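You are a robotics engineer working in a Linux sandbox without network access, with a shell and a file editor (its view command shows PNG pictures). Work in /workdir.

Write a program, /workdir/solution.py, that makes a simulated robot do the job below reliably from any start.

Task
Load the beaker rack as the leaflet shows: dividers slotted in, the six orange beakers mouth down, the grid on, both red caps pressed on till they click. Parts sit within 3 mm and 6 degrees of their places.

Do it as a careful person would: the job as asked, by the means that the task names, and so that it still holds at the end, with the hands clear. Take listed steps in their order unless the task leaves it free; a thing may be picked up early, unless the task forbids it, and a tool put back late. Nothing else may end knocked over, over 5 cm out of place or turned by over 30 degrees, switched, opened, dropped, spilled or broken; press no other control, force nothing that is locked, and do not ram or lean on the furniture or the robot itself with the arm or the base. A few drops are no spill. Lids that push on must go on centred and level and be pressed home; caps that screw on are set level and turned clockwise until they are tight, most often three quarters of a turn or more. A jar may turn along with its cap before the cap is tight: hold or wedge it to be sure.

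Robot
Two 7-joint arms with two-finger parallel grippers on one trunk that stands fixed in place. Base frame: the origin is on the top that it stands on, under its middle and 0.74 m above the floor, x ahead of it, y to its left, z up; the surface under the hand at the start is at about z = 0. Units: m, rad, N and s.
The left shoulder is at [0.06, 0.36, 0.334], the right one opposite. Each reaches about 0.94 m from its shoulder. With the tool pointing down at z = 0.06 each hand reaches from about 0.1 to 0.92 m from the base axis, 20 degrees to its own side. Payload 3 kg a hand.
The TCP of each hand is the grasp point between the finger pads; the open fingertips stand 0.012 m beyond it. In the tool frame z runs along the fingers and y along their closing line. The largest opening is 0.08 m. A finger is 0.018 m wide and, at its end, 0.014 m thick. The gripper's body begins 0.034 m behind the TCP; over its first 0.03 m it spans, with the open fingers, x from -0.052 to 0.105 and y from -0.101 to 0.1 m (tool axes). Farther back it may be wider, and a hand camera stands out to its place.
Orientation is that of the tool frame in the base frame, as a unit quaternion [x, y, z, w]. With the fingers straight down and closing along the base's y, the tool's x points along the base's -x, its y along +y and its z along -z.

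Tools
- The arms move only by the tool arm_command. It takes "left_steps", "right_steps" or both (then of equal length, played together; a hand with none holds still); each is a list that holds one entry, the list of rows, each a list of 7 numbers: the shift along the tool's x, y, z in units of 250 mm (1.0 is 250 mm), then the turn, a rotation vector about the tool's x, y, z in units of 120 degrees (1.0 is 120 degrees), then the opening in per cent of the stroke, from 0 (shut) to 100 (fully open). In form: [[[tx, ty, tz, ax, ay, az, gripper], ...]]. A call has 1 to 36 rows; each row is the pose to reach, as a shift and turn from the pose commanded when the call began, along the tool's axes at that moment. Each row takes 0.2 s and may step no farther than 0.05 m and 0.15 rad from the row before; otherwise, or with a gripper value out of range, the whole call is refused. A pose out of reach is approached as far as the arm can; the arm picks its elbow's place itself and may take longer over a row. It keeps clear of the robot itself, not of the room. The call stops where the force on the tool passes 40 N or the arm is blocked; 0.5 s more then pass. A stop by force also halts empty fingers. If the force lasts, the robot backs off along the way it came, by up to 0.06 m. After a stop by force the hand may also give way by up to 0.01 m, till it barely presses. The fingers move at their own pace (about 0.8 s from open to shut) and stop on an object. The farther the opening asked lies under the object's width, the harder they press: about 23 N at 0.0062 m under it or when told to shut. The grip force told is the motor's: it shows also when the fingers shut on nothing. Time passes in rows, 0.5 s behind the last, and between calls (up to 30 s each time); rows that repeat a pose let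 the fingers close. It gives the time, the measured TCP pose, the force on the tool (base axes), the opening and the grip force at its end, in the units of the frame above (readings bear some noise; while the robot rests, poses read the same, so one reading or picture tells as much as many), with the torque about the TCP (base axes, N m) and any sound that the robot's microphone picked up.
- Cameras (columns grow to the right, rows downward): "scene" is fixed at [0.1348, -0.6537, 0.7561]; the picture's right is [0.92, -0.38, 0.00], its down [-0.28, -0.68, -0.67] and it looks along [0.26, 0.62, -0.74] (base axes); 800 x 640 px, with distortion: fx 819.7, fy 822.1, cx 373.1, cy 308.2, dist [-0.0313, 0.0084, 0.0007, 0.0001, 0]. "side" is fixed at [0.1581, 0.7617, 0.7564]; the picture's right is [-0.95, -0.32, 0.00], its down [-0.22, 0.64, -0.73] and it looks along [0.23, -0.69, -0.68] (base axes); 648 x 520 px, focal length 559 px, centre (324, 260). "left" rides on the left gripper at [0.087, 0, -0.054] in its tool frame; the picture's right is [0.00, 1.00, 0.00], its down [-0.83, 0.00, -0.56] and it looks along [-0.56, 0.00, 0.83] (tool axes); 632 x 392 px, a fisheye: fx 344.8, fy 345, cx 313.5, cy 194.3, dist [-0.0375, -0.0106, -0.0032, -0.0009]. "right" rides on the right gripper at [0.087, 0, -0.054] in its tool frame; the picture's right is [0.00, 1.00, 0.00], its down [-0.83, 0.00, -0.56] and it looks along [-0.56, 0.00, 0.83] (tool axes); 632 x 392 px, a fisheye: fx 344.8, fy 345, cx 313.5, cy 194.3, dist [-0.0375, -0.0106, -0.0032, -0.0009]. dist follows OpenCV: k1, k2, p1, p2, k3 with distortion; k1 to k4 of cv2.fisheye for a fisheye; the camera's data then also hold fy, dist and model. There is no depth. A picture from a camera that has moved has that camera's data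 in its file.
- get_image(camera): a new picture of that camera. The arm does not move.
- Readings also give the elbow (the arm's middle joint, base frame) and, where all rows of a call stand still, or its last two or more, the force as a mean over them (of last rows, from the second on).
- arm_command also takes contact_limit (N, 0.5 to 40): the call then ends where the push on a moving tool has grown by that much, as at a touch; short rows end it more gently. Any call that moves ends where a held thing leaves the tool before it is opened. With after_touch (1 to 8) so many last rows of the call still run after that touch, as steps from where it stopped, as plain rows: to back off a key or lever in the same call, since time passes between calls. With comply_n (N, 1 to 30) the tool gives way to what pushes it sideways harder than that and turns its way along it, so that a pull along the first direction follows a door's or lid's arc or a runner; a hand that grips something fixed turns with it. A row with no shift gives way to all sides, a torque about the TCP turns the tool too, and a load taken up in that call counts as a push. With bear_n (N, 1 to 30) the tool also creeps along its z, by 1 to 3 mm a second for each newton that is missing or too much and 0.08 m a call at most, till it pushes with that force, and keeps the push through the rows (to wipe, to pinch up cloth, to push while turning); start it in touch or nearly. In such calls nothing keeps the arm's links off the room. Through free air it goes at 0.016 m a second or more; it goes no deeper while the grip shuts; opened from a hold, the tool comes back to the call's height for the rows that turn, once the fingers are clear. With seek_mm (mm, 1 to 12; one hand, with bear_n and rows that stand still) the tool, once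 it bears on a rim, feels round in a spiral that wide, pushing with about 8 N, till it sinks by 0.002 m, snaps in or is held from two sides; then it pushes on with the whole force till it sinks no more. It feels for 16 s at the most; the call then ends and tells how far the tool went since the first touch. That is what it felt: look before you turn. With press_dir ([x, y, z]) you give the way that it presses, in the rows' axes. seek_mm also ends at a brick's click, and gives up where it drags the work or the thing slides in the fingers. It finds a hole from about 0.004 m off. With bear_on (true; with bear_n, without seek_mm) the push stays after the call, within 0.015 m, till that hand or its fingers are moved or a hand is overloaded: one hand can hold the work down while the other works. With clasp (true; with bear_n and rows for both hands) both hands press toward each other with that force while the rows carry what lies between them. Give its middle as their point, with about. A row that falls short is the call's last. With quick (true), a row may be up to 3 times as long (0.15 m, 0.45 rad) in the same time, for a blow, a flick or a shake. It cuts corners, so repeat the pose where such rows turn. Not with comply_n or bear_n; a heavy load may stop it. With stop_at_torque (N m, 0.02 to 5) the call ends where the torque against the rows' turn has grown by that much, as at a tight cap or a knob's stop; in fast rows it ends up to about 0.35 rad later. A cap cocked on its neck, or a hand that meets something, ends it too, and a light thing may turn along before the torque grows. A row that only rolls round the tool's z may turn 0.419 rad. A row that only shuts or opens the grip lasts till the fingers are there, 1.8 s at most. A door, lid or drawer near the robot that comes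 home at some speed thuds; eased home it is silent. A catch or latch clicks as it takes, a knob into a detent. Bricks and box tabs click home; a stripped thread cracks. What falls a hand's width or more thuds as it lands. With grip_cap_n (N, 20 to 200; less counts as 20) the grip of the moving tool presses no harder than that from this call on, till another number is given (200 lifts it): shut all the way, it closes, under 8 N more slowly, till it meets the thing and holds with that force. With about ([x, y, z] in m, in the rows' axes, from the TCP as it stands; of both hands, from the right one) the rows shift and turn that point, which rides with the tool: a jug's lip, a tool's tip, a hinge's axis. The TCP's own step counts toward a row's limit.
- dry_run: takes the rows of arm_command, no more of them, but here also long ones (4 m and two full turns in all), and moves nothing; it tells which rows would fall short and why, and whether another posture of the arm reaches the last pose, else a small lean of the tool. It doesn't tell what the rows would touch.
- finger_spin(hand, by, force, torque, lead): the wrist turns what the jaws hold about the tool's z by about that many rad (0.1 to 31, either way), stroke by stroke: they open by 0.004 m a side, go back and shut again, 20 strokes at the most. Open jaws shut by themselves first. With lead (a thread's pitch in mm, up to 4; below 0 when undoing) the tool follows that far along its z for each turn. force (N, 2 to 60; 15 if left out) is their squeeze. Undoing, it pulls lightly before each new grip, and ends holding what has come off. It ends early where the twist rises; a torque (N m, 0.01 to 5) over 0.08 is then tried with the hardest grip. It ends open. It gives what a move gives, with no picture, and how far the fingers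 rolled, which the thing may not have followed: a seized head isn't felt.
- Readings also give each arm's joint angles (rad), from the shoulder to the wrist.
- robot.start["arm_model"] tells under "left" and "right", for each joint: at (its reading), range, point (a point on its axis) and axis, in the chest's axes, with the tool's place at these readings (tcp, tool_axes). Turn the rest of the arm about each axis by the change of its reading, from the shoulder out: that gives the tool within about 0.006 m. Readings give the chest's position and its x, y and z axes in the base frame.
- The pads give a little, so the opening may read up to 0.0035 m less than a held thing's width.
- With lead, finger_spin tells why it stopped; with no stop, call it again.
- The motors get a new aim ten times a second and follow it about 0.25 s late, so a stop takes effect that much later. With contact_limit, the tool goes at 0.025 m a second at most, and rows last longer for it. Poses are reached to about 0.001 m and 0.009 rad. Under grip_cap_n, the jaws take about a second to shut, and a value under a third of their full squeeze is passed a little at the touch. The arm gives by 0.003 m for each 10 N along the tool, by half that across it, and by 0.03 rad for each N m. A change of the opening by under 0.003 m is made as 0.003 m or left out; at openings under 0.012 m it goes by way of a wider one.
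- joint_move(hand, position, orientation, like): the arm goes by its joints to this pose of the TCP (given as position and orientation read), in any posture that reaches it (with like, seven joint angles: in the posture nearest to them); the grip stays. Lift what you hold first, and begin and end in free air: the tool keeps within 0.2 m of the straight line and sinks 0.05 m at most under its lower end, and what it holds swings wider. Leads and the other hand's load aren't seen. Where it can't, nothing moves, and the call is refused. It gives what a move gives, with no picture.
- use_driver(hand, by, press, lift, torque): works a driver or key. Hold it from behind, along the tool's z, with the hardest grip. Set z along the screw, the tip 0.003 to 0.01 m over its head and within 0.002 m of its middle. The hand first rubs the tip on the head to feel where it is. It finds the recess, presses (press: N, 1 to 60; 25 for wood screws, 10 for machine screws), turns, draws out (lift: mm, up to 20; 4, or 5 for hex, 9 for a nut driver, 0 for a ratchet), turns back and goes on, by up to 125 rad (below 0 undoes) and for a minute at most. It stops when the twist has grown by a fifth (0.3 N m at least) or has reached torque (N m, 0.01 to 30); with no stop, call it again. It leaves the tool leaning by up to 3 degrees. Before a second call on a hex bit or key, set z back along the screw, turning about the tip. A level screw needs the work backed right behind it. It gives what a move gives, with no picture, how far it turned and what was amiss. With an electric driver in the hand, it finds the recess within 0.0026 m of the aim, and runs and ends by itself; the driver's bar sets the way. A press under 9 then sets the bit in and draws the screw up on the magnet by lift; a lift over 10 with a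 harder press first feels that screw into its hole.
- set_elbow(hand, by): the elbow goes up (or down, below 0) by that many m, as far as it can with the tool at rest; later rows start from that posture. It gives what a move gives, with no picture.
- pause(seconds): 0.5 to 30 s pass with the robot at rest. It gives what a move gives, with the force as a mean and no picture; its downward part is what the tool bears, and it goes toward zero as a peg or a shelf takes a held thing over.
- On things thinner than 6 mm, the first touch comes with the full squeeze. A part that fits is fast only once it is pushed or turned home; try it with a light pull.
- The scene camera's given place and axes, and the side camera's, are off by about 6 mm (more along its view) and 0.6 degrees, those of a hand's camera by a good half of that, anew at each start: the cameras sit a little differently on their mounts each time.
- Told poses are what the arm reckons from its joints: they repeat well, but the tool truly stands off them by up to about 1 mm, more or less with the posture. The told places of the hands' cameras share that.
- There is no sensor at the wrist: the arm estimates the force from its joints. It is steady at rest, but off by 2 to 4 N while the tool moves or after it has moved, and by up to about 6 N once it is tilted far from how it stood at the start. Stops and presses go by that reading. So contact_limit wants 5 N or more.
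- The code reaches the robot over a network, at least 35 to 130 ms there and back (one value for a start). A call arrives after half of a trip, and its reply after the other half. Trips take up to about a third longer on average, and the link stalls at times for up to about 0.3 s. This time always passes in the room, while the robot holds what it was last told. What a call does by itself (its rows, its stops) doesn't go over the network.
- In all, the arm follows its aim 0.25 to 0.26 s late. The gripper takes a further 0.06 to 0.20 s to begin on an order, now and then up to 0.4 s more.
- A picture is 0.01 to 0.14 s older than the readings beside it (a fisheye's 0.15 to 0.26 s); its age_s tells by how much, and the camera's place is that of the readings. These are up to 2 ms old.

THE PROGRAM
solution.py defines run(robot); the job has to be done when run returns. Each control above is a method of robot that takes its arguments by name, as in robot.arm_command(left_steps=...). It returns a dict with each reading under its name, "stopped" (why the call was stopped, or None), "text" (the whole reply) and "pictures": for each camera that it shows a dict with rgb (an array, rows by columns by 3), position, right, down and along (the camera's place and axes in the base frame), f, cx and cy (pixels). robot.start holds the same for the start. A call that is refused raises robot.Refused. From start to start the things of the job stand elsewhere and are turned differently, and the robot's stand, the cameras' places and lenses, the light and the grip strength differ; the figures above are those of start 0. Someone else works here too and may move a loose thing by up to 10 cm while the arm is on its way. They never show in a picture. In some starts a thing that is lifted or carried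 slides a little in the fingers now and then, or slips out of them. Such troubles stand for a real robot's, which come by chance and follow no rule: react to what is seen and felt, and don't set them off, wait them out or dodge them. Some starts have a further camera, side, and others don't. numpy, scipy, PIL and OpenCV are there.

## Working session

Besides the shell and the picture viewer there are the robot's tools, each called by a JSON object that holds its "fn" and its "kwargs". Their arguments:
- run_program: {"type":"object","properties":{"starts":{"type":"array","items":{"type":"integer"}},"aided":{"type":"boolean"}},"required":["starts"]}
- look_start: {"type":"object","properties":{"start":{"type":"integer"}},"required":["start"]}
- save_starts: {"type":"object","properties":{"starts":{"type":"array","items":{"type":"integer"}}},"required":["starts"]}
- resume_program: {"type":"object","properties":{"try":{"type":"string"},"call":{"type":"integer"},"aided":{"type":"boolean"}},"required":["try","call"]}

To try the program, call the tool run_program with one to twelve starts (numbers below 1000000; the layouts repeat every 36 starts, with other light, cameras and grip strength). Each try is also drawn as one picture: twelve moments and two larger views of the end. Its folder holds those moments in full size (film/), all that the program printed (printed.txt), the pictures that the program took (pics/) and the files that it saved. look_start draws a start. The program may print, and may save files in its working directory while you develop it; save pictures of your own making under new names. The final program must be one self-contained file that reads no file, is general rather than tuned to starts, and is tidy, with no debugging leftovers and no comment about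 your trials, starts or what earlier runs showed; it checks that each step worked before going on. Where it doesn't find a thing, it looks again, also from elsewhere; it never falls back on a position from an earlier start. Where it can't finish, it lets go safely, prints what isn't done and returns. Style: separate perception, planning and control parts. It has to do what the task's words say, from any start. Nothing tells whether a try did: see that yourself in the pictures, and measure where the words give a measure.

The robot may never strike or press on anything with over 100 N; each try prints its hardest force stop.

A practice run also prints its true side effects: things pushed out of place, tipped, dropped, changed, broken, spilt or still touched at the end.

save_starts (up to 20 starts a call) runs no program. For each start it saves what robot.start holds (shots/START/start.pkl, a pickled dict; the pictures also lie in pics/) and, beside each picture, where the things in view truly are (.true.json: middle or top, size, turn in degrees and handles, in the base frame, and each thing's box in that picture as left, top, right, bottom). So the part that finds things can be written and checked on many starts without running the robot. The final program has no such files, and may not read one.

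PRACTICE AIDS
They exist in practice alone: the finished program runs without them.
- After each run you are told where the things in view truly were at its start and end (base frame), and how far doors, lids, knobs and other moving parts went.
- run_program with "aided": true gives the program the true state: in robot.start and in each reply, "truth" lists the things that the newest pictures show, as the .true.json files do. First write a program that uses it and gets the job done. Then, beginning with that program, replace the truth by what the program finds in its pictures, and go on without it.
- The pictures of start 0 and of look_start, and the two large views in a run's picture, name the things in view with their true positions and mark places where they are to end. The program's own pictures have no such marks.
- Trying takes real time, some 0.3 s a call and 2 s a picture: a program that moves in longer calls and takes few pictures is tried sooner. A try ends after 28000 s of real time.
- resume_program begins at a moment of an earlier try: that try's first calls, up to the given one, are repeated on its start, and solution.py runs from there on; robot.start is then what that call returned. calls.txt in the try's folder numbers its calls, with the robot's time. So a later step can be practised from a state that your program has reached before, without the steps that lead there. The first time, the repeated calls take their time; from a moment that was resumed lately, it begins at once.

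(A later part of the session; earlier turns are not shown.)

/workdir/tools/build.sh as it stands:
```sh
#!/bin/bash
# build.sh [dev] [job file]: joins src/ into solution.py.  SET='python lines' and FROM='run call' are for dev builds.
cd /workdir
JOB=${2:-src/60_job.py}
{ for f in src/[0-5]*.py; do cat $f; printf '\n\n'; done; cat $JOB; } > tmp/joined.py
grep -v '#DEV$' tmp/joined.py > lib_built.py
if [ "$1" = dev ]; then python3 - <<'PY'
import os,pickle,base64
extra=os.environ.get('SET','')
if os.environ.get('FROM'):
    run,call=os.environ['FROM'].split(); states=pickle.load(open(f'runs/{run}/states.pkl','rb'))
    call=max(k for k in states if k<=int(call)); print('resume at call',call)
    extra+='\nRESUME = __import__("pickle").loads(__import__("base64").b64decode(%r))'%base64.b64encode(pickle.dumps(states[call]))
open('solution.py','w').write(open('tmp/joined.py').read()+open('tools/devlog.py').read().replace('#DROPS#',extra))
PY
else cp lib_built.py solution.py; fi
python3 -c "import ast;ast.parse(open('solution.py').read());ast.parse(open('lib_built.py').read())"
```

```bash
cd /workdir; cat src/30_perception.py | sed -n 1,330p
```

```text
# =============================================================================
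# Perception
# =============================================================================

TABLE_TINT = np.array([0.85, 1, 0.85])
WORKSPACE = rectangle(0.45, 0.9, 0.45, 0.15)
FAINT_EDGE = 3.0


class Camera:
    """A hand's fisheye camera: its lens, its colour cast and its place on the hand."""

    def __init__(self, picture):
        self.mount = CAMERA_MOUNT
        self.focal = np.array([picture["f"], picture["fy"]])
        self.centre = np.array([picture["cx"], picture["cy"]])
        self.distortion = np.r_[picture["dist"][::-1], 1]
        self.gains = None
        self.size = picture["rgb"].shape[1::-1]
        pixels = np.dstack(np.meshgrid(*map(np.arange, self.size)))
        self.usable = self.frames(pixels)
        flat = (pixels - self.centre) / self.focal
        angles = np.linspace(0, 1.3, 200)
        angle = np.interp(np.linalg.norm(flat, axis=2), angles * np.polyval(self.distortion, angles ** 2), angles)
        self.rays = np.dstack([unit(flat) * np.sin(angle)[..., None], np.cos(angle)])

    def project(self, points):
        radius = np.hypot(points[..., 0], points[..., 1]) + 1e-12
        angle = np.minimum(np.arctan2(radius, points[..., 2]), 1.4)
        scale = angle * np.polyval(self.distortion, angle ** 2) / radius
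        return points[..., :2] * scale[..., None] * self.focal + self.centre

    def frames(self, pixels):
        """Which pixels lie in the part of the picture that the lens draws well."""
        inside = ((pixels > 3) & (pixels < np.subtract(self.size, 4))).all(-1)
        return inside & (np.linalg.norm((pixels - self.centre) / self.focal, axis=-1) < 0.95)

    def balance(self, rgb):
        """The picture without its colour cast, which the first sight of the table tells."""
        rgb = rgb.astype(np.float32)
        if self.gains is None:
            hue, saturation, _ = cv2.split(cv2.cvtColor(rgb, cv2.COLOR_RGB2HSV))
            table = np.median(rgb[(hue > 62) & (hue < 170) & (saturation > 0.08)], axis=0)
            self.gains = (TABLE_TINT * table[1] / table).astype(np.float32)
        return rgb * self.gains


class Viewpoint:
    """A hand's camera at a pose of the tool."""

    def __init__(self, camera, tool, opening):
        self.camera, self.tool = camera, tool
        self.hand = placed(grown(BODY_SOLIDS[:1], 0.003) + grown(finger_solids(opening), 0.0015), tool)

    @property
    def pose(self):
        return self.tool @ self.camera.mount

    @property
    def eye(self):
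        return self.pose[:3, 3]

    def past(self, cargo):
        """Take into account what the hand holds, given in the tool frame."""
        self.hand += placed(grown(cargo, 0.002), self.tool)
        return self

    def project(self, points):
        return self.camera.project(apply(inverse(self.pose), points))

    def shows(self, points, blockers=()):
        """Which points are in the picture and in front of the hand and the blockers."""
        shown = self.camera.frames(self.project(points))
        for solid in [*self.hand, *blockers]:
            if shown.any():
                shown[shown] = ~solid.hides(self.eye, points[shown])
        return shown

    def depth(self, solids):
        """For each pixel the distance to the nearest of the solids, 9 m where there is none."""
        coarse = self.camera.rays[1::3, 1::3]
        rays = coarse.reshape(-1, 3) @ self.pose[:3, :3].T
        depth = np.full(len(rays), 9, np.float32)
        for solid in solids:
            enter, leave = solid.span(self.eye, rays)
            depth = np.where(enter < np.minimum(leave, depth), enter, depth)
        depth = cv2.erode(np.float32(depth).reshape(coarse.shape[:2]), np.ones((3, 3)))
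        return cv2.resize(depth, self.camera.size, interpolation=cv2.INTER_NEAREST_EXACT)

    def clear(self, blockers):
        """The pixels that show none of the hand and the blockers."""
        return np.float32((self.depth([*self.hand, *blockers]) > 1) & self.camera.usable)


class View(Viewpoint):
    """A picture from a hand's camera, with the tool's pose at that moment."""

    def __init__(self, camera, rgb, tool, opening):
        super().__init__(camera, tool, opening)
        self.rgb = camera.balance(rgb)

    @cached_property
    def gradient(self):
        smooth = cv2.GaussianBlur(self.rgb, (0, 0), 0.7)
        return [cv2.Sobel(smooth, -1, *order, ksize=3) / 8 for order in ((1, 0), (0, 1))]

    @cached_property
    def colours(self):
        smooth = cv2.GaussianBlur(self.rgb, (0, 0), 0.8)
        hue, saturation, value = cv2.split(cv2.cvtColor(smooth, cv2.COLOR_RGB2HSV))
        red, green, blue = cv2.split(smooth + 4)
        table = (green > 1.07 * red) & (green > 1.07 * blue)
        light = np.median(value[table]) if table.any() else 100
        masks = {"table": table,
                 "covered": ~table,
                 "blue": (blue > 1.25 * red) & (blue > 1.1 * green),
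                 "orange": ndimage.binary_fill_holes((hue > 13) & (hue < 40) & (saturation > 0.45)),
                 "red": ndimage.binary_fill_holes((wrap(hue + 3, 360) ** 2 < 256) & (saturation > 0.35) & (value > 25)),
                 "wood": (hue > 18) & (hue < 46) & (saturation > 0.22) & (saturation < 0.62),
                 "dark": ~table & (saturation < 0.3) & (value < 0.62 * light),
                 "pale": ~table & (saturation < 0.22) & (value > 0.62 * light)}
        return {name: mask.astype(np.float32) for name, mask in masks.items()}

    def tint(self, colour, points):
        """How much of a colour the picture has at the points."""
        return sample(self.colours[colour], self.project(points)[None])[0]


def sample(image, pixels):
    """An image read between its pixels; the pixels come as rows by columns by 2."""
    return cv2.remap(image, pixels.astype(np.float32), None, cv2.INTER_LINEAR)


class Outline:
    """The edges of a thing that one view should show, and how they shift with its pose."""

    def __init__(self, thing, view, frame, blockers):
        shape, self.view = thing.shape, view
        points, first, second = shape.edges.transpose(1, 0, 2)
        sight = unit(apply(inverse(thing.pose), view.eye) - points)
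        front, rear = (first * sight).sum(1) > 0, (second * sight).sum(1) > 0
        crease = front & rear & shape.creased & (np.maximum(first[:, 2], second[:, 2]) > 0.9)
        sense = np.where(np.where(crease, first[:, 2] > 0.9, front), 1, -1)
        kept = (front != rear) | crease
        along = (unit(np.cross(first, second)) * sense[:, None])[kept] @ thing.pose[:3, :3].T
        points = apply(thing.pose, points[kept])
        shown = view.shows(points, blockers)
        for solid in thing.solids:
            shown[shown] = ~solid.hides(view.eye, points[shown], shape.lattice)
        self.points = points = points[shown]
        along = along[shown]

        self.pixels = view.project(points)
        slopes = np.stack([view.project(points + 1e-5 * axis) - self.pixels for axis in np.eye(3)], 2) / 1e-5
        tangents = unit((slopes @ along[:, :, None])[:, :, 0])
        self.normals = np.c_[-tangents[:, 1], tangents[:, 0]]
        axes = frame[:3, :3].T
        motions = [np.broadcast_to(axis, points.shape) for axis in axes]
        motions += [np.cross(axis, points - frame[:3, 3]) for axis in axes]
        self.flow = slopes @ np.stack(motions, 2)
        self.rows = (self.normals[:, None] @ self.flow)[:, 0]
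        self.colour = view.colours[shape.colour] if shape.round else None
        self.sheen = 0.004 * np.linalg.norm(self.rows[:, :3], axis=1)   # how far in from its rim a round thing may glare
        self.signed = shape.contrast is not None
        weights = np.float32(shape.contrast) if self.signed else None
        self.gradient = [image @ weights if self.signed else image for image in view.gradient]

    def strength(self, offsets):
        """How strong the edges are when shifted by the offsets (tries by samples by 2)."""
        across, down = (sample(image, self.pixels + offsets) for image in self.gradient)
        if self.signed:
            return -(across * self.normals[:, 0] + down * self.normals[:, 1])
        return np.linalg.norm(across * self.normals[:, :1] + down * self.normals[:, 1:], axis=2)

    def score(self, steps):
        """How well the edges fit after each of the steps of the pose."""
        total = []
        for chunk in np.array_split(steps, len(steps) // 2000 + 1):
            strength = self.strength(np.einsum("nij,kj->kni", self.flow, chunk))
            total.append((strength / (np.abs(strength) + 2 * FAINT_EDGE)).sum(1))
        return np.concatenate(total)

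    def match(self, window):
        """For each sample the distance to the best edge nearby, and that edge's weight."""
        offsets = np.arange(-window - 0.5, window + 0.6, 0.5)
        profile = self.strength(offsets[:, None, None] * self.normals)
        low, middle, high = profile[:-2], profile[1:-1], profile[2:]
        peaks = np.where((middle > low) & (middle >= high), middle, 0)
        best = (peaks / (1 + (offsets[1:-1, None] / window) ** 2)).argmax(0), np.arange(profile.shape[1])
        bend = np.minimum((low + high - 2 * middle)[best], -1e-6)
        distance = offsets[1:-1][best[0]] + np.clip(0.25 * (low - high)[best] / bend, -0.5, 0.5)
        strength = np.maximum(peaks[best], 0)
        if self.colour is not None:
            inward = distance - np.maximum(2.5, np.outer((0, 0.5, 1), self.sheen))
            strength *= sample(self.colour, self.pixels + inward[..., None] * self.normals).max(0)
        return distance, strength ** 2 / (strength ** 2 + FAINT_EDGE ** 2)


@dataclass(eq=False)
class Sighting(Thing):
    """A fitted thing, with the number of edge samples in view and the fit's information matrix."""

    count: int = 0
    information: np.ndarray = None


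class Fit:
    """Moves a guessed thing until its edges lie on those of the pictures.

    `spread` says how far the guess may be off in each of the six freedoms of the
    frame, which is the thing's own unless another is given.
    """

    def __init__(self, guess, views, spread, blockers=(), frame=None):
        self.guess, self.views, self.blockers = guess, views, blockers
        self.spread = np.asarray(spread, float)
        self.frame = guess.pose if frame is None else frame

    def pose(self, offset):
        return self.frame @ twist(offset) @ inverse(self.frame) @ self.guess.pose

    def outlines(self, offset):
        thing = Thing(self.guess.shape, self.pose(offset))
        outlines = [Outline(thing, view, self.frame, self.blockers) for view in self.views]
        return [outline for outline in outlines if len(outline.pixels) > 5]

    def refine(self, offset=np.zeros(6), windows=(3, 2, 1.5, 1.5)):
        for window in windows:
            outlines = self.outlines(offset)
            if not outlines:
                return Sighting(self.guess.shape, self.guess.pose)
            rows = np.vstack([outline.rows for outline in outlines])
            distance, weight = np.hstack([outline.match(window) for outline in outlines])
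            step = np.zeros(6)
            for scale in (window, 1, 0.6, 0.6):
                weighted = rows.T * weight / (1 + ((distance - rows @ step) / scale) ** 2)
                information = weighted @ rows + np.diag(self.spread ** -2)
                step = np.linalg.solve(information, weighted @ distance - offset / self.spread ** 2)
            offset = offset + step
        support = np.mean((np.abs(distance - rows @ step) < 1.2) & (weight > 0.3))
        return Sighting(self.guess.shape, self.pose(offset), support, len(rows), information)

    def search(self, *freedoms):
        """Sweep through the spread of these freedoms and refine the most promising places."""
        outlines, freedoms = self.outlines(np.zeros(6)), list(freedoms)
        if not outlines:
            return Sighting(self.guess.shape, self.guess.pose)
        rows = np.vstack([outline.rows for outline in outlines])
        counts = np.percentile(np.abs(rows[:, freedoms]), 80, axis=0) * self.spread[freedoms] / 1.5 + 0.5
        counts /= max(1, np.prod(2 * counts + 1) * len(rows) / 1e7) ** (1 / len(freedoms))
        lattice = np.meshgrid(*[np.linspace(-1, 1, 2 * math.ceil(count) + 1) for count in counts])
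        steps = np.zeros((lattice[0].size, 6))
        steps[:, freedoms] = np.stack(lattice, -1).reshape(-1, len(freedoms)) * self.spread[freedoms]
        scores = sum(outline.score(steps) for outline in outlines).reshape(lattice[0].shape)
        peaks = np.flatnonzero((scores == ndimage.maximum_filter(scores, 5)) & (scores >= scores.max() * 0.6))
        peaks = peaks[np.argsort(-scores.flat[peaks])][:4]
        return plainest([self.refine(steps[peak]) for peak in peaks] or [self.refine()])


def footprint(solids, points, z):
    """The distance of the solids from points of the table raised to that height."""
    return np.min([solid.distance(points + z * Z) for solid in solids], axis=0)


class Plan:
    """Views laid flat on level planes over a part of the table."""

    def __init__(self, views, outline, blockers=(), cell=0.003):
        self.views, self.blockers, self.cell = views, blockers, cell
        axes = [np.arange(low, high, cell) for low, high in zip(outline.min(0), outline.max(0))]
        self.points = np.dstack(np.meshgrid(*axes, [0.0], indexing="ij"))
        corners = np.int32((outline - outline.min(0)) / cell)[:, ::-1]
        self.within = cv2.fillConvexPoly(np.zeros(self.points.shape[:2], np.uint8), corners, 1)
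        self.clear = [view.clear(blockers) for view in views]

    def layers(self, colour, z):
        """For each view, where that plane has the colour, and where it is seen at all."""
        for view, clear in zip(self.views, self.clear):
            pixels = view.project(self.points + z * Z)
            yield sample(view.colours[colour] * clear, pixels), sample(clear, pixels)

    def share(self, colour, z):
        coloured, seen = np.sum(list(self.layers(colour, z)), axis=0)
        return coloured / np.maximum(seen, 1), np.minimum(seen, 1)

    def candidates(self, shape, rests, least, most):
        """Places where the shape's sections have its colour and their borders have not.

        `rests` are the poses to try at the origin; the best places come first.
        """
        levels = shape.levels
        shares = [self.share(shape.colour, z) for z in levels]
        radius = np.linalg.norm(shape.skin[:, :2], axis=1).max()
        span = np.arange(-(cells := math.ceil((radius + 0.015) / self.cell)), cells + 1) * self.cell
        local = np.dstack(np.meshgrid(span, span, [0.0], indexing="ij"))
        scores = []
        for rest in rests:
            sums = np.zeros((4, *self.points.shape[:2]), np.float32)
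            for z, (share, seen) in zip(levels, shares):
                distance = footprint(placed(shape.solids, rest), local, z)
                for k, part in enumerate((distance < 0.0005, (distance > 0.004) & (distance < 0.012))):
                    kernel = np.float32(part / max(part.sum(), 1) / len(levels))
                    sums[2 * k] += cv2.filter2D(share, -1, kernel, borderType=cv2.BORDER_CONSTANT)
                    sums[2 * k + 1] += cv2.filter2D(seen, -1, kernel, borderType=cv2.BORDER_CONSTANT)
            scores.append(sums[0] / np.maximum(sums[1], 0.6) - 0.6 * sums[2] / np.maximum(sums[3], 0.3))
        best, score = np.argmax(scores, axis=0), np.max(scores, axis=0) * self.within
        found = []
        while len(found) < most and score.max() > least:
            index = np.unravel_index(score.argmax(), score.shape)
            thing = Thing(shape, pose(self.points[index]) @ rests[best[index]], score[index])
            found.append(thing)
            score[footprint(thing.solids, self.points, levels[0]) < 0.015] = 0
            score[np.linalg.norm(self.points - self.points[index], axis=2) < 0.8 * radius] = 0
        return found


def adjust_mount(camera, sightings):
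    """Set the camera's place on its hand so that its (view, sighting) pairs of one thing agree."""
    before = camera.mount
    seen = [inverse(view.pose) @ sighting.pose for view, sighting in sightings]
    wander = np.diag(np.repeat([0.0002, 0.0004], 3) ** 2)
    weights = [np.linalg.cholesky(np.linalg.inv(np.linalg.inv(sighting.information) + wander)).T
               for _, sighting in sightings]

    def misfit(unknowns):
        mount, thing = before @ twist(unknowns[:6]), sightings[0][1].pose @ twist(unknowns[6:])
        errors = [weight @ untwist(inverse(view.tool @ mount @ relative) @ thing)
                  for (view, _), relative, weight in zip(sightings, seen, weights)]
        return np.concatenate(errors + [untwist(inverse(CAMERA_MOUNT) @ mount) / np.repeat([0.005, 0.015], 3)])
```

```bash
cd /workdir; cat src/30_perception.py | sed -n 331,640p
```

```text
    result = least_squares(misfit, np.zeros(12), loss="soft_l1", f_scale=2, x_scale=0.001)
    camera.mount = before @ twist(result.x[:6])
    return sightings[0][1].pose @ twist(result.x[6:])


FIXED = 1e-4
ROUGH = (0.01, 0.01, 0.002, 0.01, 0.01, 0.06)
NEAR = (0.004, 0.004, 0.001, 0.005, 0.005, 0.03)
SLID = (0.006, 0.006, 1e-5, 1e-5, 1e-5, 0.04)
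TUMBLED = (0.005, 0.005, 0.005, 0.1, 0.1, 0.1)
CLINGING = (0.002, 0.006, 0.002, 0.03, 0.03, FIXED)
UPRIGHT = 6 * DEGREE


def locate(guess, views, spread, blockers=()):
    """Fit a thing that rests somewhere near its guess."""
    turning = not guess.shape.round or lean(guess.pose) > UPRIGHT
    spread = [*spread[:5], spread[5] if turning else FIXED]
    fit = Fit(guess, views, spread, blockers, pose(guess.pose[:3, 3]))
    return fit.search(*(0, 1, 5)[:2 + turning])


def plain(sighting, least=0.55):
    return sighting.count >= 20 and sighting.support >= least


def plainest(sightings):
    return max(sightings, key=lambda sighting: sighting.support * (sighting.count >= 20))


def calibrate(camera, views, rack):
    """Calibrate a camera on views of the rack; give the rack, or None if the views disagree."""
    wide, narrow = (0.015, 0.015, 0.008, 0.03, 0.03, 0.08), (0.004, 0.004, 0.003, 0.03, 0.03, 0.02)
    rack = plainest(locate(rack, [view], wide) for view in views)
    before = camera.mount
    for spread in (wide, narrow, narrow):
        sightings = [locate(rack, [view], spread) for view in views]
        least = max(0.75, max(sighting.support for sighting in sightings) - 0.12)
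        pairs = [pair for pair in zip(views, sightings) if plain(pair[1], least)]
        if len(pairs) < 3:
            break
        rack = Thing(RACK, adjust_mount(camera, pairs))
    else:
        if len(pairs) > 3 and max(gap(rack.pose, sighting.pose)[0] for _, sighting in pairs) < 0.0015:
            return rack
    camera.mount = before
    return None


def turns(shape, step=5 * DEGREE):
    return [turn(Z, angle) for angle in np.arange(0, shape.symmetry or step, step)]


class Traces:
    """A volume that tells where all views show a colour that no known thing accounts for."""

    HEIGHT = 0.18

    def __init__(self, colour, views, outline, known, backdrop):
        self.low = np.r_[outline.min(0), 0]
        high = np.r_[outline.max(0), self.HEIGHT]
        self.cell = max(0.003, (np.prod(high - self.low) / 6e5) ** (1 / 3))
        axes = [np.arange(low, top, self.cell) for low, top in zip(self.low, high)]
        self.points = np.stack(np.meshgrid(*axes, indexing="ij"), -1).reshape(len(axes[0]), -1, 3)
        solids = backdrop + [solid for thing in known for solid in thing.solids]
        alike = backdrop + [solid.grown(0.002) for thing in known if thing.shape.colour == colour
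                            for solid in thing.solids]
        total = count = 0
        for view in views:
            coloured = view.colours[colour]
            telling = view.clear([]) * (1 - coloured * (view.depth(alike) < 1))
            pixels = view.project(self.points)
            in_front = np.linalg.norm(self.points - view.eye, axis=2) < sample(view.depth(solids), pixels) + 0.003
            total = total + sample(telling * (2 * coloured - 1), pixels) * in_front
            count = count + sample(telling, pixels) * in_front
        self.volume = (total / np.maximum(count, 0.6 * len(views))).reshape(list(map(len, axes)))

    def score(self, shape, poses):
        points = carried(shape.skin[::len(shape.skin) // 150 + 1], poses)
        indices = (points - self.low).transpose(2, 0, 1) / self.cell
        below = np.maximum(-points[..., 2].min(1) - 0.001, 0)
        return ndimage.map_coordinates(self.volume, indices, order=1, mode="nearest").mean(1) - 30 * below

    def candidates(self, shape, most=3):
        """For the largest patches, the pose in which the shape covers most of the colour."""
        labels, _ = ndimage.label(self.volume > 0.6, np.ones((3, 3, 3)))
        sizes = np.bincount(labels.flat)[1:]
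        random = np.random.default_rng(0)
        for label in 1 + np.argsort(-sizes)[:most]:
            middles = random.choice(self.points.reshape(-1, 3)[labels.flatten() == label], 8000)
            turned = Rotation.random(len(middles), rng=random)
            for scale in np.geomspace(1, 0.06, 10):
                poses = np.tile(np.eye(4), (len(middles), 1, 1))
                poses[:, :3, :3], poses[:, :3, 3] = turned.as_matrix(), middles - turned.apply(shape.middle)
                scores = self.score(shape, poses)
                best = np.repeat(np.argsort(-scores)[:60], 60)
                steps = scale * random.normal(size=(len(best), 6)) * random.random((len(best), 1))
                middles, turned = middles[best] + 0.02 * steps[:, :3], Rotation.from_rotvec(0.3 * steps[:, 3:]) * turned[best]
            if scores.max() > 0.15:
                yield Thing(shape, poses[scores.argmax()], scores.max())


def settle(guess, views, blockers):
    """Fit a thing that may lie in any way; which end is which is decided by its edges."""
    shape = guess.shape
    rests = [pose(rotation=guess.pose[:3, :3]) @ turn(X, angle) for angle in (0, math.pi)]
    if shape is CAP:
        rests += [np.eye(4), turn(X, math.pi)]
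        rests += [turn(Z, angle * DEGREE) @ turn(X, math.pi / 2) for angle in range(0, 360, 30)]
    sightings = []
    for rest in rests:
        frame = pose(guess.middle) @ rest
        spread = (*TUMBLED[:5], FIXED if shape.round else TUMBLED[5])
        fit = Fit(Thing(shape, frame @ pose(-shape.middle)), views, spread, blockers, frame)
        sightings += [fit.refine(windows=(6, 5, 4, 3, 2, 1.5, 1.5)), fit.search(0, 1, 2)]
    best = plainest(sightings)
    if shape.round:
        best.pose = levelled(best.pose)
    return best


def in_hand(load, views, tool, spread, blockers=()):
    """Fit a held thing, whose pose is in the tool frame; it can slide and swing between the pads."""
    sighting = Fit(Thing(load.shape, tool @ load.pose), views, spread, blockers, tool).search(0, 2, 4)
    sighting.pose = inverse(tool) @ sighting.pose
    return sighting


def clings(load, view, blockers):
    """Whether a thing that was let go still hangs on one of the fingers."""
    seen = Fit(Thing(load.shape, view.tool @ load.pose), [view], CLINGING, blockers, view.tool).search(0, 1, 2)
    note("  clings", round(seen.support, 2), seen.count)  #DEV
    return plain(seen, 0.45)


class Bench:
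    """What is known to be where."""

    PARTS_HEIGHT = 0.118

    def __init__(self, fixed):
        self.fixed = fixed
        self.table = WORKSPACE
        self.bare = np.empty((0, 3))
        self.leaflets = []
        self.rack = self.stand = None
        self.loose = []
        self.seated = {}
        self.unknown_height = 0.28

    def part(self, place):
        return Thing(place.shape, self.rack.pose @ self.seated.get(place, place.pose))

    def things(self, *without):
        """All known things but the given things and the parts in the given places."""
        things = [thing for thing in (self.rack, self.stand, *self.loose) if thing and thing not in without]
        return things + [self.part(place) for place in self.seated if place not in without]

    def tall(self):
        return self.fixed + [solid for leaflet in self.leaflets for solid in leaflet.solids]

    def solids(self, *without):
        return self.tall() + [solid for thing in self.things(*without) for solid in thing.solids]

    def height(self):
        """The height over which a hand passes clear of all but the tall things."""
        return max(self.PARTS_HEIGHT, self.unknown_height, *(thing.skin[:, 2].max() for thing in self.loose))

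    def backdrop(self):
        """The robot's bases and the leaflets' faces, whose prints must not be taken for parts."""
        return grown(self.fixed + [leaflet.solids[0] for leaflet in self.leaflets], 0.004)

    def vacant(self, shape):
        return [place for place in PLACES if place.shape is shape and place not in self.seated]

    def lying(self, shape):
        return [thing for thing in self.loose if thing.shape is shape]

    def missing(self, shape):
        return len(self.vacant(shape)) - len(self.lying(shape))

    def on_rack(self, thing):
        return (np.abs(apply(inverse(self.rack.pose), thing.skin)[:, :2]) < RACK_INSIDE).all(1).any()

    def misplacement(self, place):
        """How far a seated part is from its place: sideways, and in height."""
        error = (self.seated[place] - place.pose)[:3, 3]
        return np.hypot(*error[:2]), abs(error[2])

    def unseat(self, place):
        """Count a seated part among the loose things again, and give it."""
        self.loose.append(self.part(place))
        del self.seated[place]
        return self.loose[-1]

    def replace(self, old, new=None):
        self.loose = [thing for thing in self.loose if thing is not old] + ([new] if new else [])

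    def admit(self, sightings, least=0.62):
        """Take in the plain sightings of missing things that are not known already."""
        for sighting in sorted(sightings, key=lambda s: -s.support):
            known = any(sighting.overlaps(thing) for thing in self.things() if thing.shape.colour == sighting.shape.colour)
            if plain(sighting, least) and self.missing(sighting.shape) > 0 and not known:
                self.loose.append(sighting)

    def plan(self, views, cell):
        return Plan(views, self.table, self.backdrop(), cell)

    def read_table(self, views):
        """Find the table's outline, its bare places and the leaflets that stand on it."""
        plan = Plan(views, WORKSPACE, cell=0.008)
        labels, _ = ndimage.label(ndimage.binary_opening(plan.share("table", 0)[0] > 0.6, iterations=2))
        top = plan.points[(labels > 0) & (np.bincount(labels.flat)[labels] * plan.cell ** 2 > 0.015)]
        if not len(top):
            raise Setback("the table is not in sight")
        self.table = cv2.convexHull(np.float32(top[:, :2]))[:, 0]
        plan = Plan(views, self.table, cell=0.008)
        plan.within[np.abs(plan.points[..., 0] - self.table[:, 0].max() + 0.2) > 0.1] = 0
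        self.leaflets = []
        for guess in plan.candidates(LEAFLET, [turn(Z, angle * DEGREE) for angle in range(-12, 13, 3)], 0.45, 4):
            leaflet = locate(guess, views, (0.03, 0.06, 0.003, FIXED, 0.02, 0.06))
            if plain(leaflet, 0.4) and all(gap(leaflet.pose, other.pose)[0] > 0.35 for other in self.leaflets):
                self.leaflets.append(leaflet)

    def read_bare(self, views):
        """Note the places where something could be set down, were no part in the way."""
        plan = self.plan(views, 0.008)
        bare = np.max([coloured for coloured, _ in plan.layers("table", 0)], axis=0) > 0.5
        for thing in self.loose:
            bare |= footprint(thing.solids, plan.points, 0.002) < 0.03
        room = ndimage.distance_transform_edt(np.pad(bare * plan.within, 1))[1:-1, 1:-1] * plan.cell
        self.bare = plan.points[::4, ::4][room[::4, ::4] > 0.05]

    def guess_rack(self, views):
        guesses = self.plan(views, 0.005).candidates(RACK, turns(RACK), 0.2, 1)
        return guesses[0] if guesses else None

    def read_rack(self, views, blockers=()):
        """Follow a small slide of the rack; tell whether the views show it there."""
        rack = locate(self.rack, views, SLID, self.solids(self.rack) + list(blockers))
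        note("  rack", rack.count, round(rack.support, 2), between(self.rack.pose, rack.pose))  #DEV
        steady = np.all(np.less(gap(rack.pose, self.rack.pose), (0.001, 0.01)))
        if rack.count >= 100 and rack.support >= (0.45 if steady else 0.6):
            self.rack = rack
        return self.rack is rack

    def read_stand(self, views):
        """Find the stand and the dividers in its slots."""
        best = (0, None, [])
        for guess in self.plan(views, 0.005).candidates(STAND, turns(STAND), 0.25, 3):
            for quarter in (0, math.pi / 2):
                stand = locate(Thing(STAND, guess.pose @ turn(Z, quarter)), views, (0.02, 0.02, *SLID[2:5], 0.14))
                if plain(stand, 0.4):
                    dividers = self._slotted(stand, views)
                    mark = stand.support + sum(plain(divider, 0.62) for divider in dividers)
                    best = max(best, (mark, stand, dividers), key=lambda entry: entry[0])
        if best[1] and not any(best[1].overlaps(thing) for thing in self.things(self.stand)):
            self.stand = best[1]
            self.admit(best[2])

    @staticmethod
    def _slotted(stand, views):
        """Sightings for the stand's slots: the long divider where it fits best, and short ones."""
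        long, short = ([locate(Thing(shape, stand.pose @ shift(0, y, STAND_TOP)), views, (0.01, 0.01, *SLID[2:]))
                        for y in STAND_SLOTS] for shape in DIVIDERS)
        lead = [first.support - second.support for first, second in zip(long, short)]
        return [long[k] if lead[k] >= max(*lead, -0.17) else short[k] for k in range(len(lead))]

    def read_upright(self, shape, views):
        """Look for missing things of a shape that stand as they did at first."""
        if self.missing(shape) > 0 and shape in DIVIDERS:
            self.read_stand(views)
        elif self.missing(shape) > 0:
            plan = self.plan(views, 0.003 if shape.round else 0.004)
            guesses = plan.candidates(shape, turns(shape), 0.3, len(self.vacant(shape)) + 3)
            blockers = self.backdrop() + self.solids(*self.lying(shape))
            self.admit(locate(guess, views, ROUGH, blockers) for guess in guesses if not self.on_rack(guess))

    def forget_moved(self, views):
        """Forget the loose beakers and caps whose places lack their colour; give what was forgotten."""
        moved = []
        for thing, view in itertools.product(self.loose, views):
            if thing.shape.round and thing not in moved and np.linalg.norm(view.eye - thing.middle) < 0.42:
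                core = (3 * thing.skin + thing.middle) / 4
                shown = view.shows(core, grown(self.solids(thing), 0.003))
                if shown.mean() > 0.6 and view.tint(thing.shape.colour, core[shown]).mean() < 0.55:
                    moved.append(thing)
        self.loose = [thing for thing in self.loose if thing not in moved]
        return moved

    def suspects(self, shape, views, outline):
        """Guesses of things of a shape in any pose within the outline."""
        return Traces(shape.colour, views, outline, self.things(), self.backdrop()).candidates(shape)

    def read_seat(self, place, views, noise):
        """Follow a seated part that has shifted by more than the noise; tell whether the views show it."""
        spread = (0.005, 0.005, FIXED if place.shape is BEAKER else 0.002, 0.002, 0.002, 0.03)
        part = self.part(place)
        seen = locate(part, views, spread, self.solids(place))
        note("  seat", PLACES.index(place), seen.count, round(seen.support, 2), between(self.rack.pose @ place.pose, seen.pose))  #DEV
        if plain(seen) and gap(part.pose, seen.pose)[0] > noise:
            self.seated[place] = inverse(self.rack.pose) @ seen.pose
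        return plain(seen)
```

```bash
cd /workdir; export OMP_NUM_THREADS=1 OPENBLAS_NUM_THREADS=1; tools/build.sh dev; (PYTHONPATH=$PYTHONPATH:/workdir timeout 550 python3 tools/plan.py 4 16 34 1 > tmp/p1.txt 2>&1 &) ; PYTHONPATH=$PYTHONPATH:/workdir timeout 550 python3 tools/plan.py 32 35 0 2 3 > tmp/p2.txt 2>&1; cat tmp/p1.txt tmp/p2.txt
```

```text
4 Ll16 6.1|Ls-8 5.3|Ls-8 5.3|Rb52 2.8|Rb56 2.8|Rb32 4.4|Rb-0 5.0|Lb-0 5.1|Lb8 5.2|Lg-0 6.1|Lc32 4.5|Lc8 5.1 69s
16 Ll8 6.1|Ls-8 5.3|Ls-8 5.3|Rb52 2.9|Rb48 3.6|Rb32 4.5|Rb-0 4.9|Lb8 5.1|Lb-0 5.2|Lg-8 5.9|Lc-24 4.3|Lc-0 5.1 68s
34 NONE long divider[]|Ls-8 5.2|Ls-8 5.3|Rb56 1.8|Rb44 3.7|Rb40 4.3|Rb24 4.4|Rb-24 4.5|Rb-0 4.9|Lg-0 5.9|Lc40 4.0|Lc-0 5.0 57s
1 Rl24 5.1|Ls-8 5.2|Ls-8 5.3|Rb40 3.6|Rb40 3.9|Rb24 4.0|Rb32 4.1|Rb-16 4.9|Rb-0 5.5|Lg-0 5.9|Lc16 4.7|Lc-0 5.1 54s
32 Ll24 5.8|Ls-8 5.2|Ls-8 5.3|Rb52 2.8|Rb48 3.7|Lb-24 4.2|Rb40 4.4|Rb24 4.3|Rb16 4.5|Lg-0 6.0|Lc32 4.3|Lc16 5.0 59s
35 Rl8 6.1|Ls24 5.1|Rs-8 5.2|Rb52 3.3|Lb-0 5.6|Lb-0 5.7|Lb-0 5.7|Rb-0 5.8|Rb-0 5.8|Rg8 6.1|Lc32 3.6|Lc8 5.1 75s
0 Rl8 6.1|Ls24 5.1|Rs-8 5.1|Rb40 3.8|Lb-8 5.1|Rb8 5.5|Lb-0 5.8|Lb-0 5.8|Rb-0 5.8|Rg-0 6.1|Lc40 4.0|Lc-0 5.1 73s
2 Ll16 6.1|Ls24 5.1|Ls24 5.2|Rb48 3.5|Lb-24 4.7|Lb-0 5.6|Lb-0 5.6|Lb-0 5.8|Rb-0 5.8|Lg-0 6.2|Lc40 4.1|Lc-0 5.2 65s
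3 Rl8 6.1|Rs-8 5.1|Rs-8 5.1|Rb52 3.2|Rb24 5.0|Rb8 5.5|Rb-0 5.7|Lb-0 5.8|Lb-0 5.8|Rg-0 6.1|Rc-8 5.0|Lc-0 5.2 59s
```

{"fn": "run_program", "kwargs": {"starts": [1,4,16,32,34,35,5,9,13,22,27,30], "aided": true}}

```text
start 1: the program ran to its end; ended at 2461 s after 1295 calls; force stops 0; side effects: none; picture: runs/026_start1/film.png
truly, at the start (base frame, m): 
truly, at the end (base frame, m): 
Stopped: the short divider is lost.
Not done: 1 x short divider not in place; 6 x beaker not in place; 1 x grid not in place; 2 x cap not in place

start 4: the program ran to its end; ended at 1358 s after 684 calls; force stops 0; side effects: none; picture: runs/026_start4/film.png
truly, at the start (base frame, m): 
truly, at the end (base frame, m): small blue beaker rack middle [0.201, -0.163, 0.057], turned 0.0 degrees; long divider middle [0.202, -0.162, 0.036], turned 0.0 degrees; short divider middle [0.236, -0.162, 0.036], turned 90.0 degrees; short divider middle [0.168, -0.162, 0.035], turned 90.0 degrees; orange beaker middle [0.269, -0.197, 0.049], turned -54.0 degrees; orange beaker middle [0.201, -0.13, 0.048], turned 86.0 degrees; orange beaker middle [0.201, -0.196, 0.048], turned -43.0 degrees; orange beaker middle [0.134, -0.198, 0.046], turned 32.0 degrees; orange beaker middle [0.133, -0.129, 0.046], turned 3.0 degrees; orange beaker middle [0.268, -0.129, 0.049], turned 166.0 degrees; hold-down grid middle [0.2, -0.163, 0.105], turned -180.0 degrees; red locking cap middle [0.313, -0.162, 0.109], turned -92.0 degrees; red locking cap middle [0.087, -0.163, 0.104], turned -20.0 degrees
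The rack is loaded.

start 16: the program ran to its end; ended at 1101 s after 546 calls; force stops 0; side effects: none; picture: runs/026_start16/film.png
truly, at the start (base frame, m): 
truly, at the end (base frame, m): small blue beaker rack middle [0.219, -0.18, 0.057], turned -169.0 degrees; long divider middle [0.219, -0.179, 0.036], turned 11.0 degrees; short divider middle [0.186, -0.186, 0.035], turned 101.0 degrees; short divider middle [0.253, -0.173, 0.037], turned 101.0 degrees; orange beaker middle [0.292, -0.2, 0.05], turned -60.0 degrees; orange beaker middle [0.158, -0.225, 0.047], turned 15.0 degrees; orange beaker middle [0.278, -0.134, 0.049], turned 16.0 degrees; orange beaker middle [0.225, -0.212, 0.048], turned 45.0 degrees; orange beaker middle [0.212, -0.147, 0.048], turned 128.0 degrees; orange beaker middle [0.144, -0.16, 0.046], turned 42.0 degrees; hold-down grid middle [0.217, -0.179, 0.105], turned -169.0 degrees; red locking cap middle [0.328, -0.158, 0.109], turned 66.0 degrees; red locking cap middle [0.107, -0.201, 0.104], turned 102.0 degrees; grey wash arm middle [0.255, 0.67, 0.011], turned -90.0 degrees; spacer sleeve middle [0.315, 0.445, 0.015], turned 0.0 degrees; black thumb nut middle [0.373, 0.445, 0.009], turned 0.0 degrees
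The rack is loaded.

start 32: the program ran to its end; ended at 1163 s after 579 calls; force stops 0; side effects: none; picture: runs/026_start32/film.png
truly, at the start (base frame, m): 
truly, at the end (base frame, m): small blue beaker rack middle [0.229, -0.2, 0.057], turned 106.0 degrees; long divider middle [0.228, -0.201, 0.036], turned 106.0 degrees; short divider middle [0.238, -0.233, 0.036], turned 16.0 degrees; short divider middle [0.219, -0.167, 0.036], turned 16.0 degrees; orange beaker middle [0.215, -0.275, 0.048], turned 124.0 degrees; orange beaker middle [0.196, -0.21, 0.048], turned 160.0 degrees; orange beaker middle [0.279, -0.256, 0.048], turned -65.0 degrees; orange beaker middle [0.262, -0.192, 0.048], turned 29.0 degrees; orange beaker middle [0.177, -0.144, 0.048], turned 120.0 degrees; orange beaker middle [0.244, -0.126, 0.048], turned 30.0 degrees; hold-down grid middle [0.228, -0.201, 0.105], turned 106.0 degrees; red locking cap middle [0.26, -0.309, 0.107], turned 157.0 degrees; red locking cap middle [0.197, -0.091, 0.107], turned -85.0 degrees; grey wash arm middle [0.255, 0.57, 0.011], turned -90.0 degrees; spray arm leaflet middle [0.654, 0.57, 0.133], turned -90.0 degrees
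The rack is loaded.

start 34: the program ran to its end; ended at 991 s after 501 calls; force stops 0; side effects: none; picture: runs/026_start34/film.png
truly, at the start (base frame, m): 
truly, at the end (base frame, m): small blue beaker rack middle [0.264, -0.231, 0.057], turned -103.0 degrees; long divider middle [0.264, -0.231, 0.036], turned 77.0 degrees; short divider middle [0.257, -0.264, 0.036], turned -13.0 degrees; short divider middle [0.272, -0.198, 0.036], turned -13.0 degrees; orange beaker middle [0.246, -0.157, 0.048], turned -154.0 degrees; orange beaker middle [0.217, -0.29, 0.048], turned 101.0 degrees; orange beaker middle [0.283, -0.305, 0.048], turned 38.0 degrees; orange beaker middle [0.298, -0.239, 0.048], turned 76.0 degrees; orange beaker middle [0.232, -0.223, 0.048], turned 61.0 degrees; orange beaker middle [0.313, -0.172, 0.048], turned -84.0 degrees; hold-down grid middle [0.264, -0.231, 0.105], turned -103.0 degrees; red locking cap middle [0.239, -0.341, 0.107], turned 137.0 degrees; red locking cap middle [0.289, -0.121, 0.107], turned -88.0 degrees; grey wash arm middle [0.255, 0.57, 0.011], turned -90.0 degrees; spray arm leaflet middle [0.654, 0.57, 0.133], turned -90.0 degrees
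The rack is loaded.

start 35: the program ran to its end; ended at 771 s after 384 calls; force stops 1, the hardest at 111 N; side effects: br beaker3 is still touched; picture: runs/026_start35/film.png
truly, at the start (base frame, m): small blue beaker rack middle [0.2, -0.004, 0.056], turned 56.0 degrees; long divider middle [0.335, 0.178, 0.036], turned 0.0 degrees; short divider middle [0.335, 0.23, 0.036], turned 0.0 degrees; short divider middle [0.335, 0.282, 0.036], turned 0.0 degrees; orange beaker middle [0.266, -0.212, 0.04], turned 3.0 degrees; orange beaker middle [0.132, -0.229, 0.04], turned -23.0 degrees; orange beaker middle [0.349, -0.216, 0.04], turned -4.0 degrees; orange beaker middle [0.332, -0.342, 0.04], turned -27.0 degrees; orange beaker middle [0.486, -0.215, 0.04], turned 30.0 degrees; orange beaker middle [0.466, -0.326, 0.04], turned -29.0 degrees; hold-down grid middle [0.475, -0.02, 0.014], turned -90.0 degrees; red locking cap middle [0.233, 0.288, 0.01], turned -3.0 degrees; red locking cap middle [0.45, 0.302, 0.01], turned -73.0 degrees; beaker rack leaflet middle [0.648, -0.101, 0.133], turned -92.0 degrees; knurled brass nozzle middle [0.479, 0.545, 0.02], turned 0.0 degrees
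truly, at the end (base frame, m): small blue beaker rack middle [0.2, -0.002, 0.056], turned 56.0 degrees; long divider middle [0.2, -0.001, 0.035], turned 56.0 degrees; short divider middle [0.181, -0.029, 0.035], turned -34.0 degrees; short divider middle [0.219, 0.027, 0.036], turned -34.0 degrees; orange beaker middle [0.133, -0.038, 0.046], turned 100.0 degrees; orange beaker middle [0.171, 0.018, 0.047], turned -67.0 degrees; orange beaker middle [0.209, 0.078, 0.048], turned 98.0 degrees; orange beaker middle [0.215, 0.065, 0.219], turned 97.0 degrees; orange beaker middle [0.189, -0.076, 0.047], turned 89.0 degrees; orange beaker middle [0.466, -0.326, 0.04], turned -29.0 degrees; hold-down grid middle [0.475, -0.02, 0.014], turned -90.0 degrees; red locking cap middle [0.233, 0.288, 0.01], turned -3.0 degrees; red locking cap middle [0.45, 0.302, 0.01], turned -73.0 degrees
Stopped: the left hand has no clear way.
Not done: 2 x beaker not in place; 1 x grid not in place; 2 x cap not in place

start 5: the program ran to its end; ended at 1055 s after 518 calls; force stops 0; side effects: none; picture: runs/026_start5/film.png
truly, at the start (base frame, m): 
truly, at the end (base frame, m): small blue beaker rack middle [0.191, 0.047, 0.056], turned 11.0 degrees; long divider middle [0.192, 0.047, 0.035], turned 11.0 degrees; short divider middle [0.225, 0.054, 0.036], turned 102.0 degrees; short divider middle [0.158, 0.041, 0.035], turned -78.0 degrees; orange beaker middle [0.132, 0.0, 0.046], turned 66.0 degrees; orange beaker middle [0.184, 0.08, 0.047], turned -72.0 degrees; orange beaker middle [0.251, 0.094, 0.049], turned 58.0 degrees; orange beaker middle [0.119, 0.067, 0.046], turned -27.0 degrees; orange beaker middle [0.199, 0.015, 0.048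], turned 28.0 degrees; orange beaker middle [0.265, 0.027, 0.049], turned 121.0 degrees; hold-down grid middle [0.19, 0.048, 0.104], turned 11.0 degrees; red locking cap middle [0.301, 0.07, 0.109], turned -31.0 degrees; red locking cap middle [0.079, 0.025, 0.104], turned 63.0 degrees; spacer sleeve middle [0.315, 0.545, 0.015], turned 0.0 degrees; black thumb nut middle [0.373, 0.545, 0.009], turned 0.0 degrees; knurled brass nozzle middle [0.431, 0.545, 0.02], turned 0.0 degrees
The rack is loaded.

start 9: the program ran to its end; ended at 473 s after 222 calls; force stops 1, the hardest at 50 N; side effects: br beaker3 is still touched; picture: runs/026_start9/film.png
truly, at the start (base frame, m): small blue beaker rack middle [0.25, 0.001, 0.057], turned 33.0 degrees; long divider middle [0.335, 0.178, 0.036], turned 0.0 degrees; short divider middle [0.335, 0.23, 0.036], turned 0.0 degrees; short divider middle [0.335, 0.282, 0.036], turned 0.0 degrees; orange beaker middle [0.26, -0.211, 0.04], turned 6.0 degrees; orange beaker middle [0.154, -0.244, 0.04], turned -11.0 degrees; orange beaker middle [0.35, -0.22, 0.04], turned -28.0 degrees; orange beaker middle [0.304, -0.355, 0.04], turned -5.0 degrees; orange beaker middle [0.444, -0.229, 0.04], turned 14.0 degrees; orange beaker middle [0.492, -0.336, 0.04], turned -26.0 degrees; hold-down grid middle [0.466, 0.023, 0.014], turned -88.0 degrees; red locking cap middle [0.561, 0.23, 0.01], turned 62.0 degrees; red locking cap middle [0.515, 0.238, 0.01], turned 3.0 degrees; beaker rack leaflet middle [0.649, -0.032, 0.133], turned -93.0 degrees; knurled brass nozzle middle [0.479, 0.545, 0.02], turned 0.0 degrees; steel rinse arm middle [0.36, 0.465, 0.007], turned 0.0 degrees
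truly, at the end (base frame, m): small blue beaker rack middle [0.25, 0.001, 0.057], turned 33.0 degrees; long divider middle [0.249, 0.001, 0.036], turned -147.0 degrees; short divider middle [0.221, -0.017, 0.036], turned -57.0 degrees; short divider middle [0.278, 0.02, 0.036], turned -57.0 degrees; orange beaker middle [0.26, -0.211, 0.04], turned 6.0 degrees; orange beaker middle [0.229, 0.034, 0.048], turned -72.0 degrees; orange beaker middle [0.35, -0.22, 0.04], turned -28.0 degrees; orange beaker middle [0.217, -0.007, 0.198], turned 95.0 degrees; orange beaker middle [0.444, -0.229, 0.04], turned 14.0 degrees; orange beaker middle [0.492, -0.336, 0.04], turned -26.0 degrees; hold-down grid middle [0.466, 0.023, 0.014], turned -88.0 degrees; red locking cap middle [0.561, 0.23, 0.01], turned 62.0 degrees; red locking cap middle [0.515, 0.238, 0.01], turned 3.0 degrees; beaker rack leaflet middle [0.649, -0.032, 0.133], turned -93.0 degrees
Stopped: the left hand has no clear way.
Not done: 5 x beaker not in place; 1 x grid not in place; 2 x cap not in place

start 13: the program ran to its end; ended at 1318 s after 653 calls; force stops 0; side effects: none; picture: runs/026_start13/film.png
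truly, at the start (base frame, m): 
truly, at the end (base frame, m): small blue beaker rack middle [0.232, -0.02, 0.057], turned -95.0 degrees; long divider middle [0.232, -0.02, 0.036], turned -95.0 degrees; short divider middle [0.229, -0.054, 0.036], turned -6.0 degrees; short divider middle [0.235, 0.014, 0.036], turned -5.0 degrees; orange beaker middle [0.259, -0.091, 0.048], turned 43.0 degrees; orange beaker middle [0.198, -0.018, 0.048], turned -104.0 degrees; orange beaker middle [0.204, 0.05, 0.048], turned -75.0 degrees; orange beaker middle [0.272, 0.043, 0.048], turned 144.0 degrees; orange beaker middle [0.265, -0.023, 0.048], turned -151.0 degrees; orange beaker middle [0.192, -0.085, 0.048], turned 77.0 degrees; hold-down grid middle [0.232, -0.019, 0.105], turned -96.0 degrees; red locking cap middle [0.221, -0.133, 0.107], turned -173.0 degrees; red locking cap middle [0.243, 0.092, 0.107], turned 67.0 degrees; spacer sleeve middle [0.315, 0.545, 0.015], turned 0.0 degrees; black thumb nut middle [0.373, 0.545, 0.009], turned 0.0 degrees; knurled brass nozzle middle [0.431, 0.545, 0.02], turned 0.0 degrees
The rack is loaded.

start 22: the program ran to its end; ended at 1281 s after 624 calls; force stops 0; side effects: none; picture: runs/026_start22/film.png
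truly, at the start (base frame, m): 
truly, at the end (base frame, m): 
Stopped: the long divider does not go in.
Not done: 1 x long divider not in place; 2 x short divider not in place; 6 x beaker not in place; 1 x grid not in place; 2 x cap not in place

start 27: the program ran to its end; ended at 1673 s after 823 calls; force stops 0; side effects: none; picture: runs/026_start27/film.png
truly, at the start (base frame, m): small blue beaker rack middle [0.228, -0.017, 0.057], turned -127.0 degrees; long divider middle [0.335, 0.178, 0.036], turned 0.0 degrees; short divider middle [0.335, 0.23, 0.036], turned 0.0 degrees; short divider middle [0.335, 0.282, 0.036], turned 0.0 degrees; orange beaker middle [0.175, -0.241, 0.04], turned -27.0 degrees; orange beaker middle [0.265, -0.248, 0.04], turned 22.0 degrees; orange beaker middle [0.352, -0.216, 0.04], turned 7.0 degrees; orange beaker middle [0.36, -0.341, 0.04], turned 7.0 degrees; orange beaker middle [0.479, -0.174, 0.04], turned -29.0 degrees; orange beaker middle [0.504, -0.331, 0.04], turned -8.0 degrees; hold-down grid middle [0.482, 0.033, 0.014], turned -88.0 degrees; red locking cap middle [0.529, 0.238, 0.01], turned 97.0 degrees; red locking cap middle [0.35, 0.362, 0.01], turned -176.0 degrees; beaker rack leaflet middle [0.66, -0.041, 0.133], turned -89.0 degrees; steel rinse arm middle [0.36, 0.465, 0.007], turned 0.0 degrees; knurled brass nozzle middle [0.479, 0.545, 0.02], turned 0.0 degrees
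truly, at the end (base frame, m): small blue beaker rack middle [0.228, -0.017, 0.057], turned -127.0 degrees; long divider middle [0.228, -0.018, 0.036], turned 53.0 degrees; short divider middle [0.208, -0.045, 0.036], turned -37.0 degrees; short divider middle [0.249, 0.009, 0.036], turned -37.0 degrees; orange beaker middle [0.201, 0.002, 0.048], turned 5.0 degrees; orange beaker middle [0.16, -0.051, 0.048], turned -115.0 degrees; orange beaker middle [0.255, -0.038, 0.048], turned 155.0 degrees; orange beaker middle [0.243, 0.058, 0.048], turned 154.0 degrees; orange beaker middle [0.297, 0.016, 0.048], turned 91.0 degrees; orange beaker middle [0.214, -0.093, 0.048], turned 54.0 degrees; hold-down grid middle [0.228, -0.018, 0.105], turned 53.0 degrees; red locking cap middle [0.16, -0.108, 0.107], turned 120.0 degrees; knurled brass nozzle middle [0.431, 0.545, 0.02], turned 0.0 degrees; knurled brass nozzle middle [0.479, 0.545, 0.02], turned 0.0 degrees; steel rinse arm middle [0.36, 0.465, 0.007], turned 0.0 degrees; spray arm leaflet middle [0.654, 0.77, 0.133], turned -90.0 degrees
The rack is loaded.

start 30: the program ran to its end; ended at 1108 s after 527 calls; force stops 0; side effects: none; picture: runs/026_start30/film.png
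truly, at the start (base frame, m): 
truly, at the end (base frame, m): small blue beaker rack middle [0.308, -0.055, 0.057], turned -90.0 degrees; long divider middle [0.308, -0.055, 0.036], turned -90.0 degrees; short divider middle [0.308, -0.021, 0.036], turned -180.0 degrees; short divider middle [0.308, -0.089, 0.036], turned 180.0 degrees; orange beaker middle [0.273, -0.123, 0.048], turned -102.0 degrees; orange beaker middle [0.342, -0.123, 0.048], turned 31.0 degrees; orange beaker middle [0.274, 0.014, 0.048], turned -39.0 degrees; orange beaker middle [0.273, -0.055, 0.048], turned -40.0 degrees; orange beaker middle [0.342, -0.056, 0.048], turned -116.0 degrees; orange beaker middle [0.342, 0.013, 0.048], turned 27.0 degrees; hold-down grid middle [0.308, -0.055, 0.105], turned -90.0 degrees; red locking cap middle [0.308, 0.058, 0.107], turned 109.0 degrees; red locking cap middle [0.307, -0.168, 0.107], turned -90.0 degrees; spacer sleeve middle [0.315, 0.545, 0.015], turned 0.0 degrees; black thumb nut middle [0.373, 0.545, 0.009], turned 0.0 degrees; knurled brass nozzle middle [0.431, 0.545, 0.02], turned 0.0 degrees
The rack is loaded.
```

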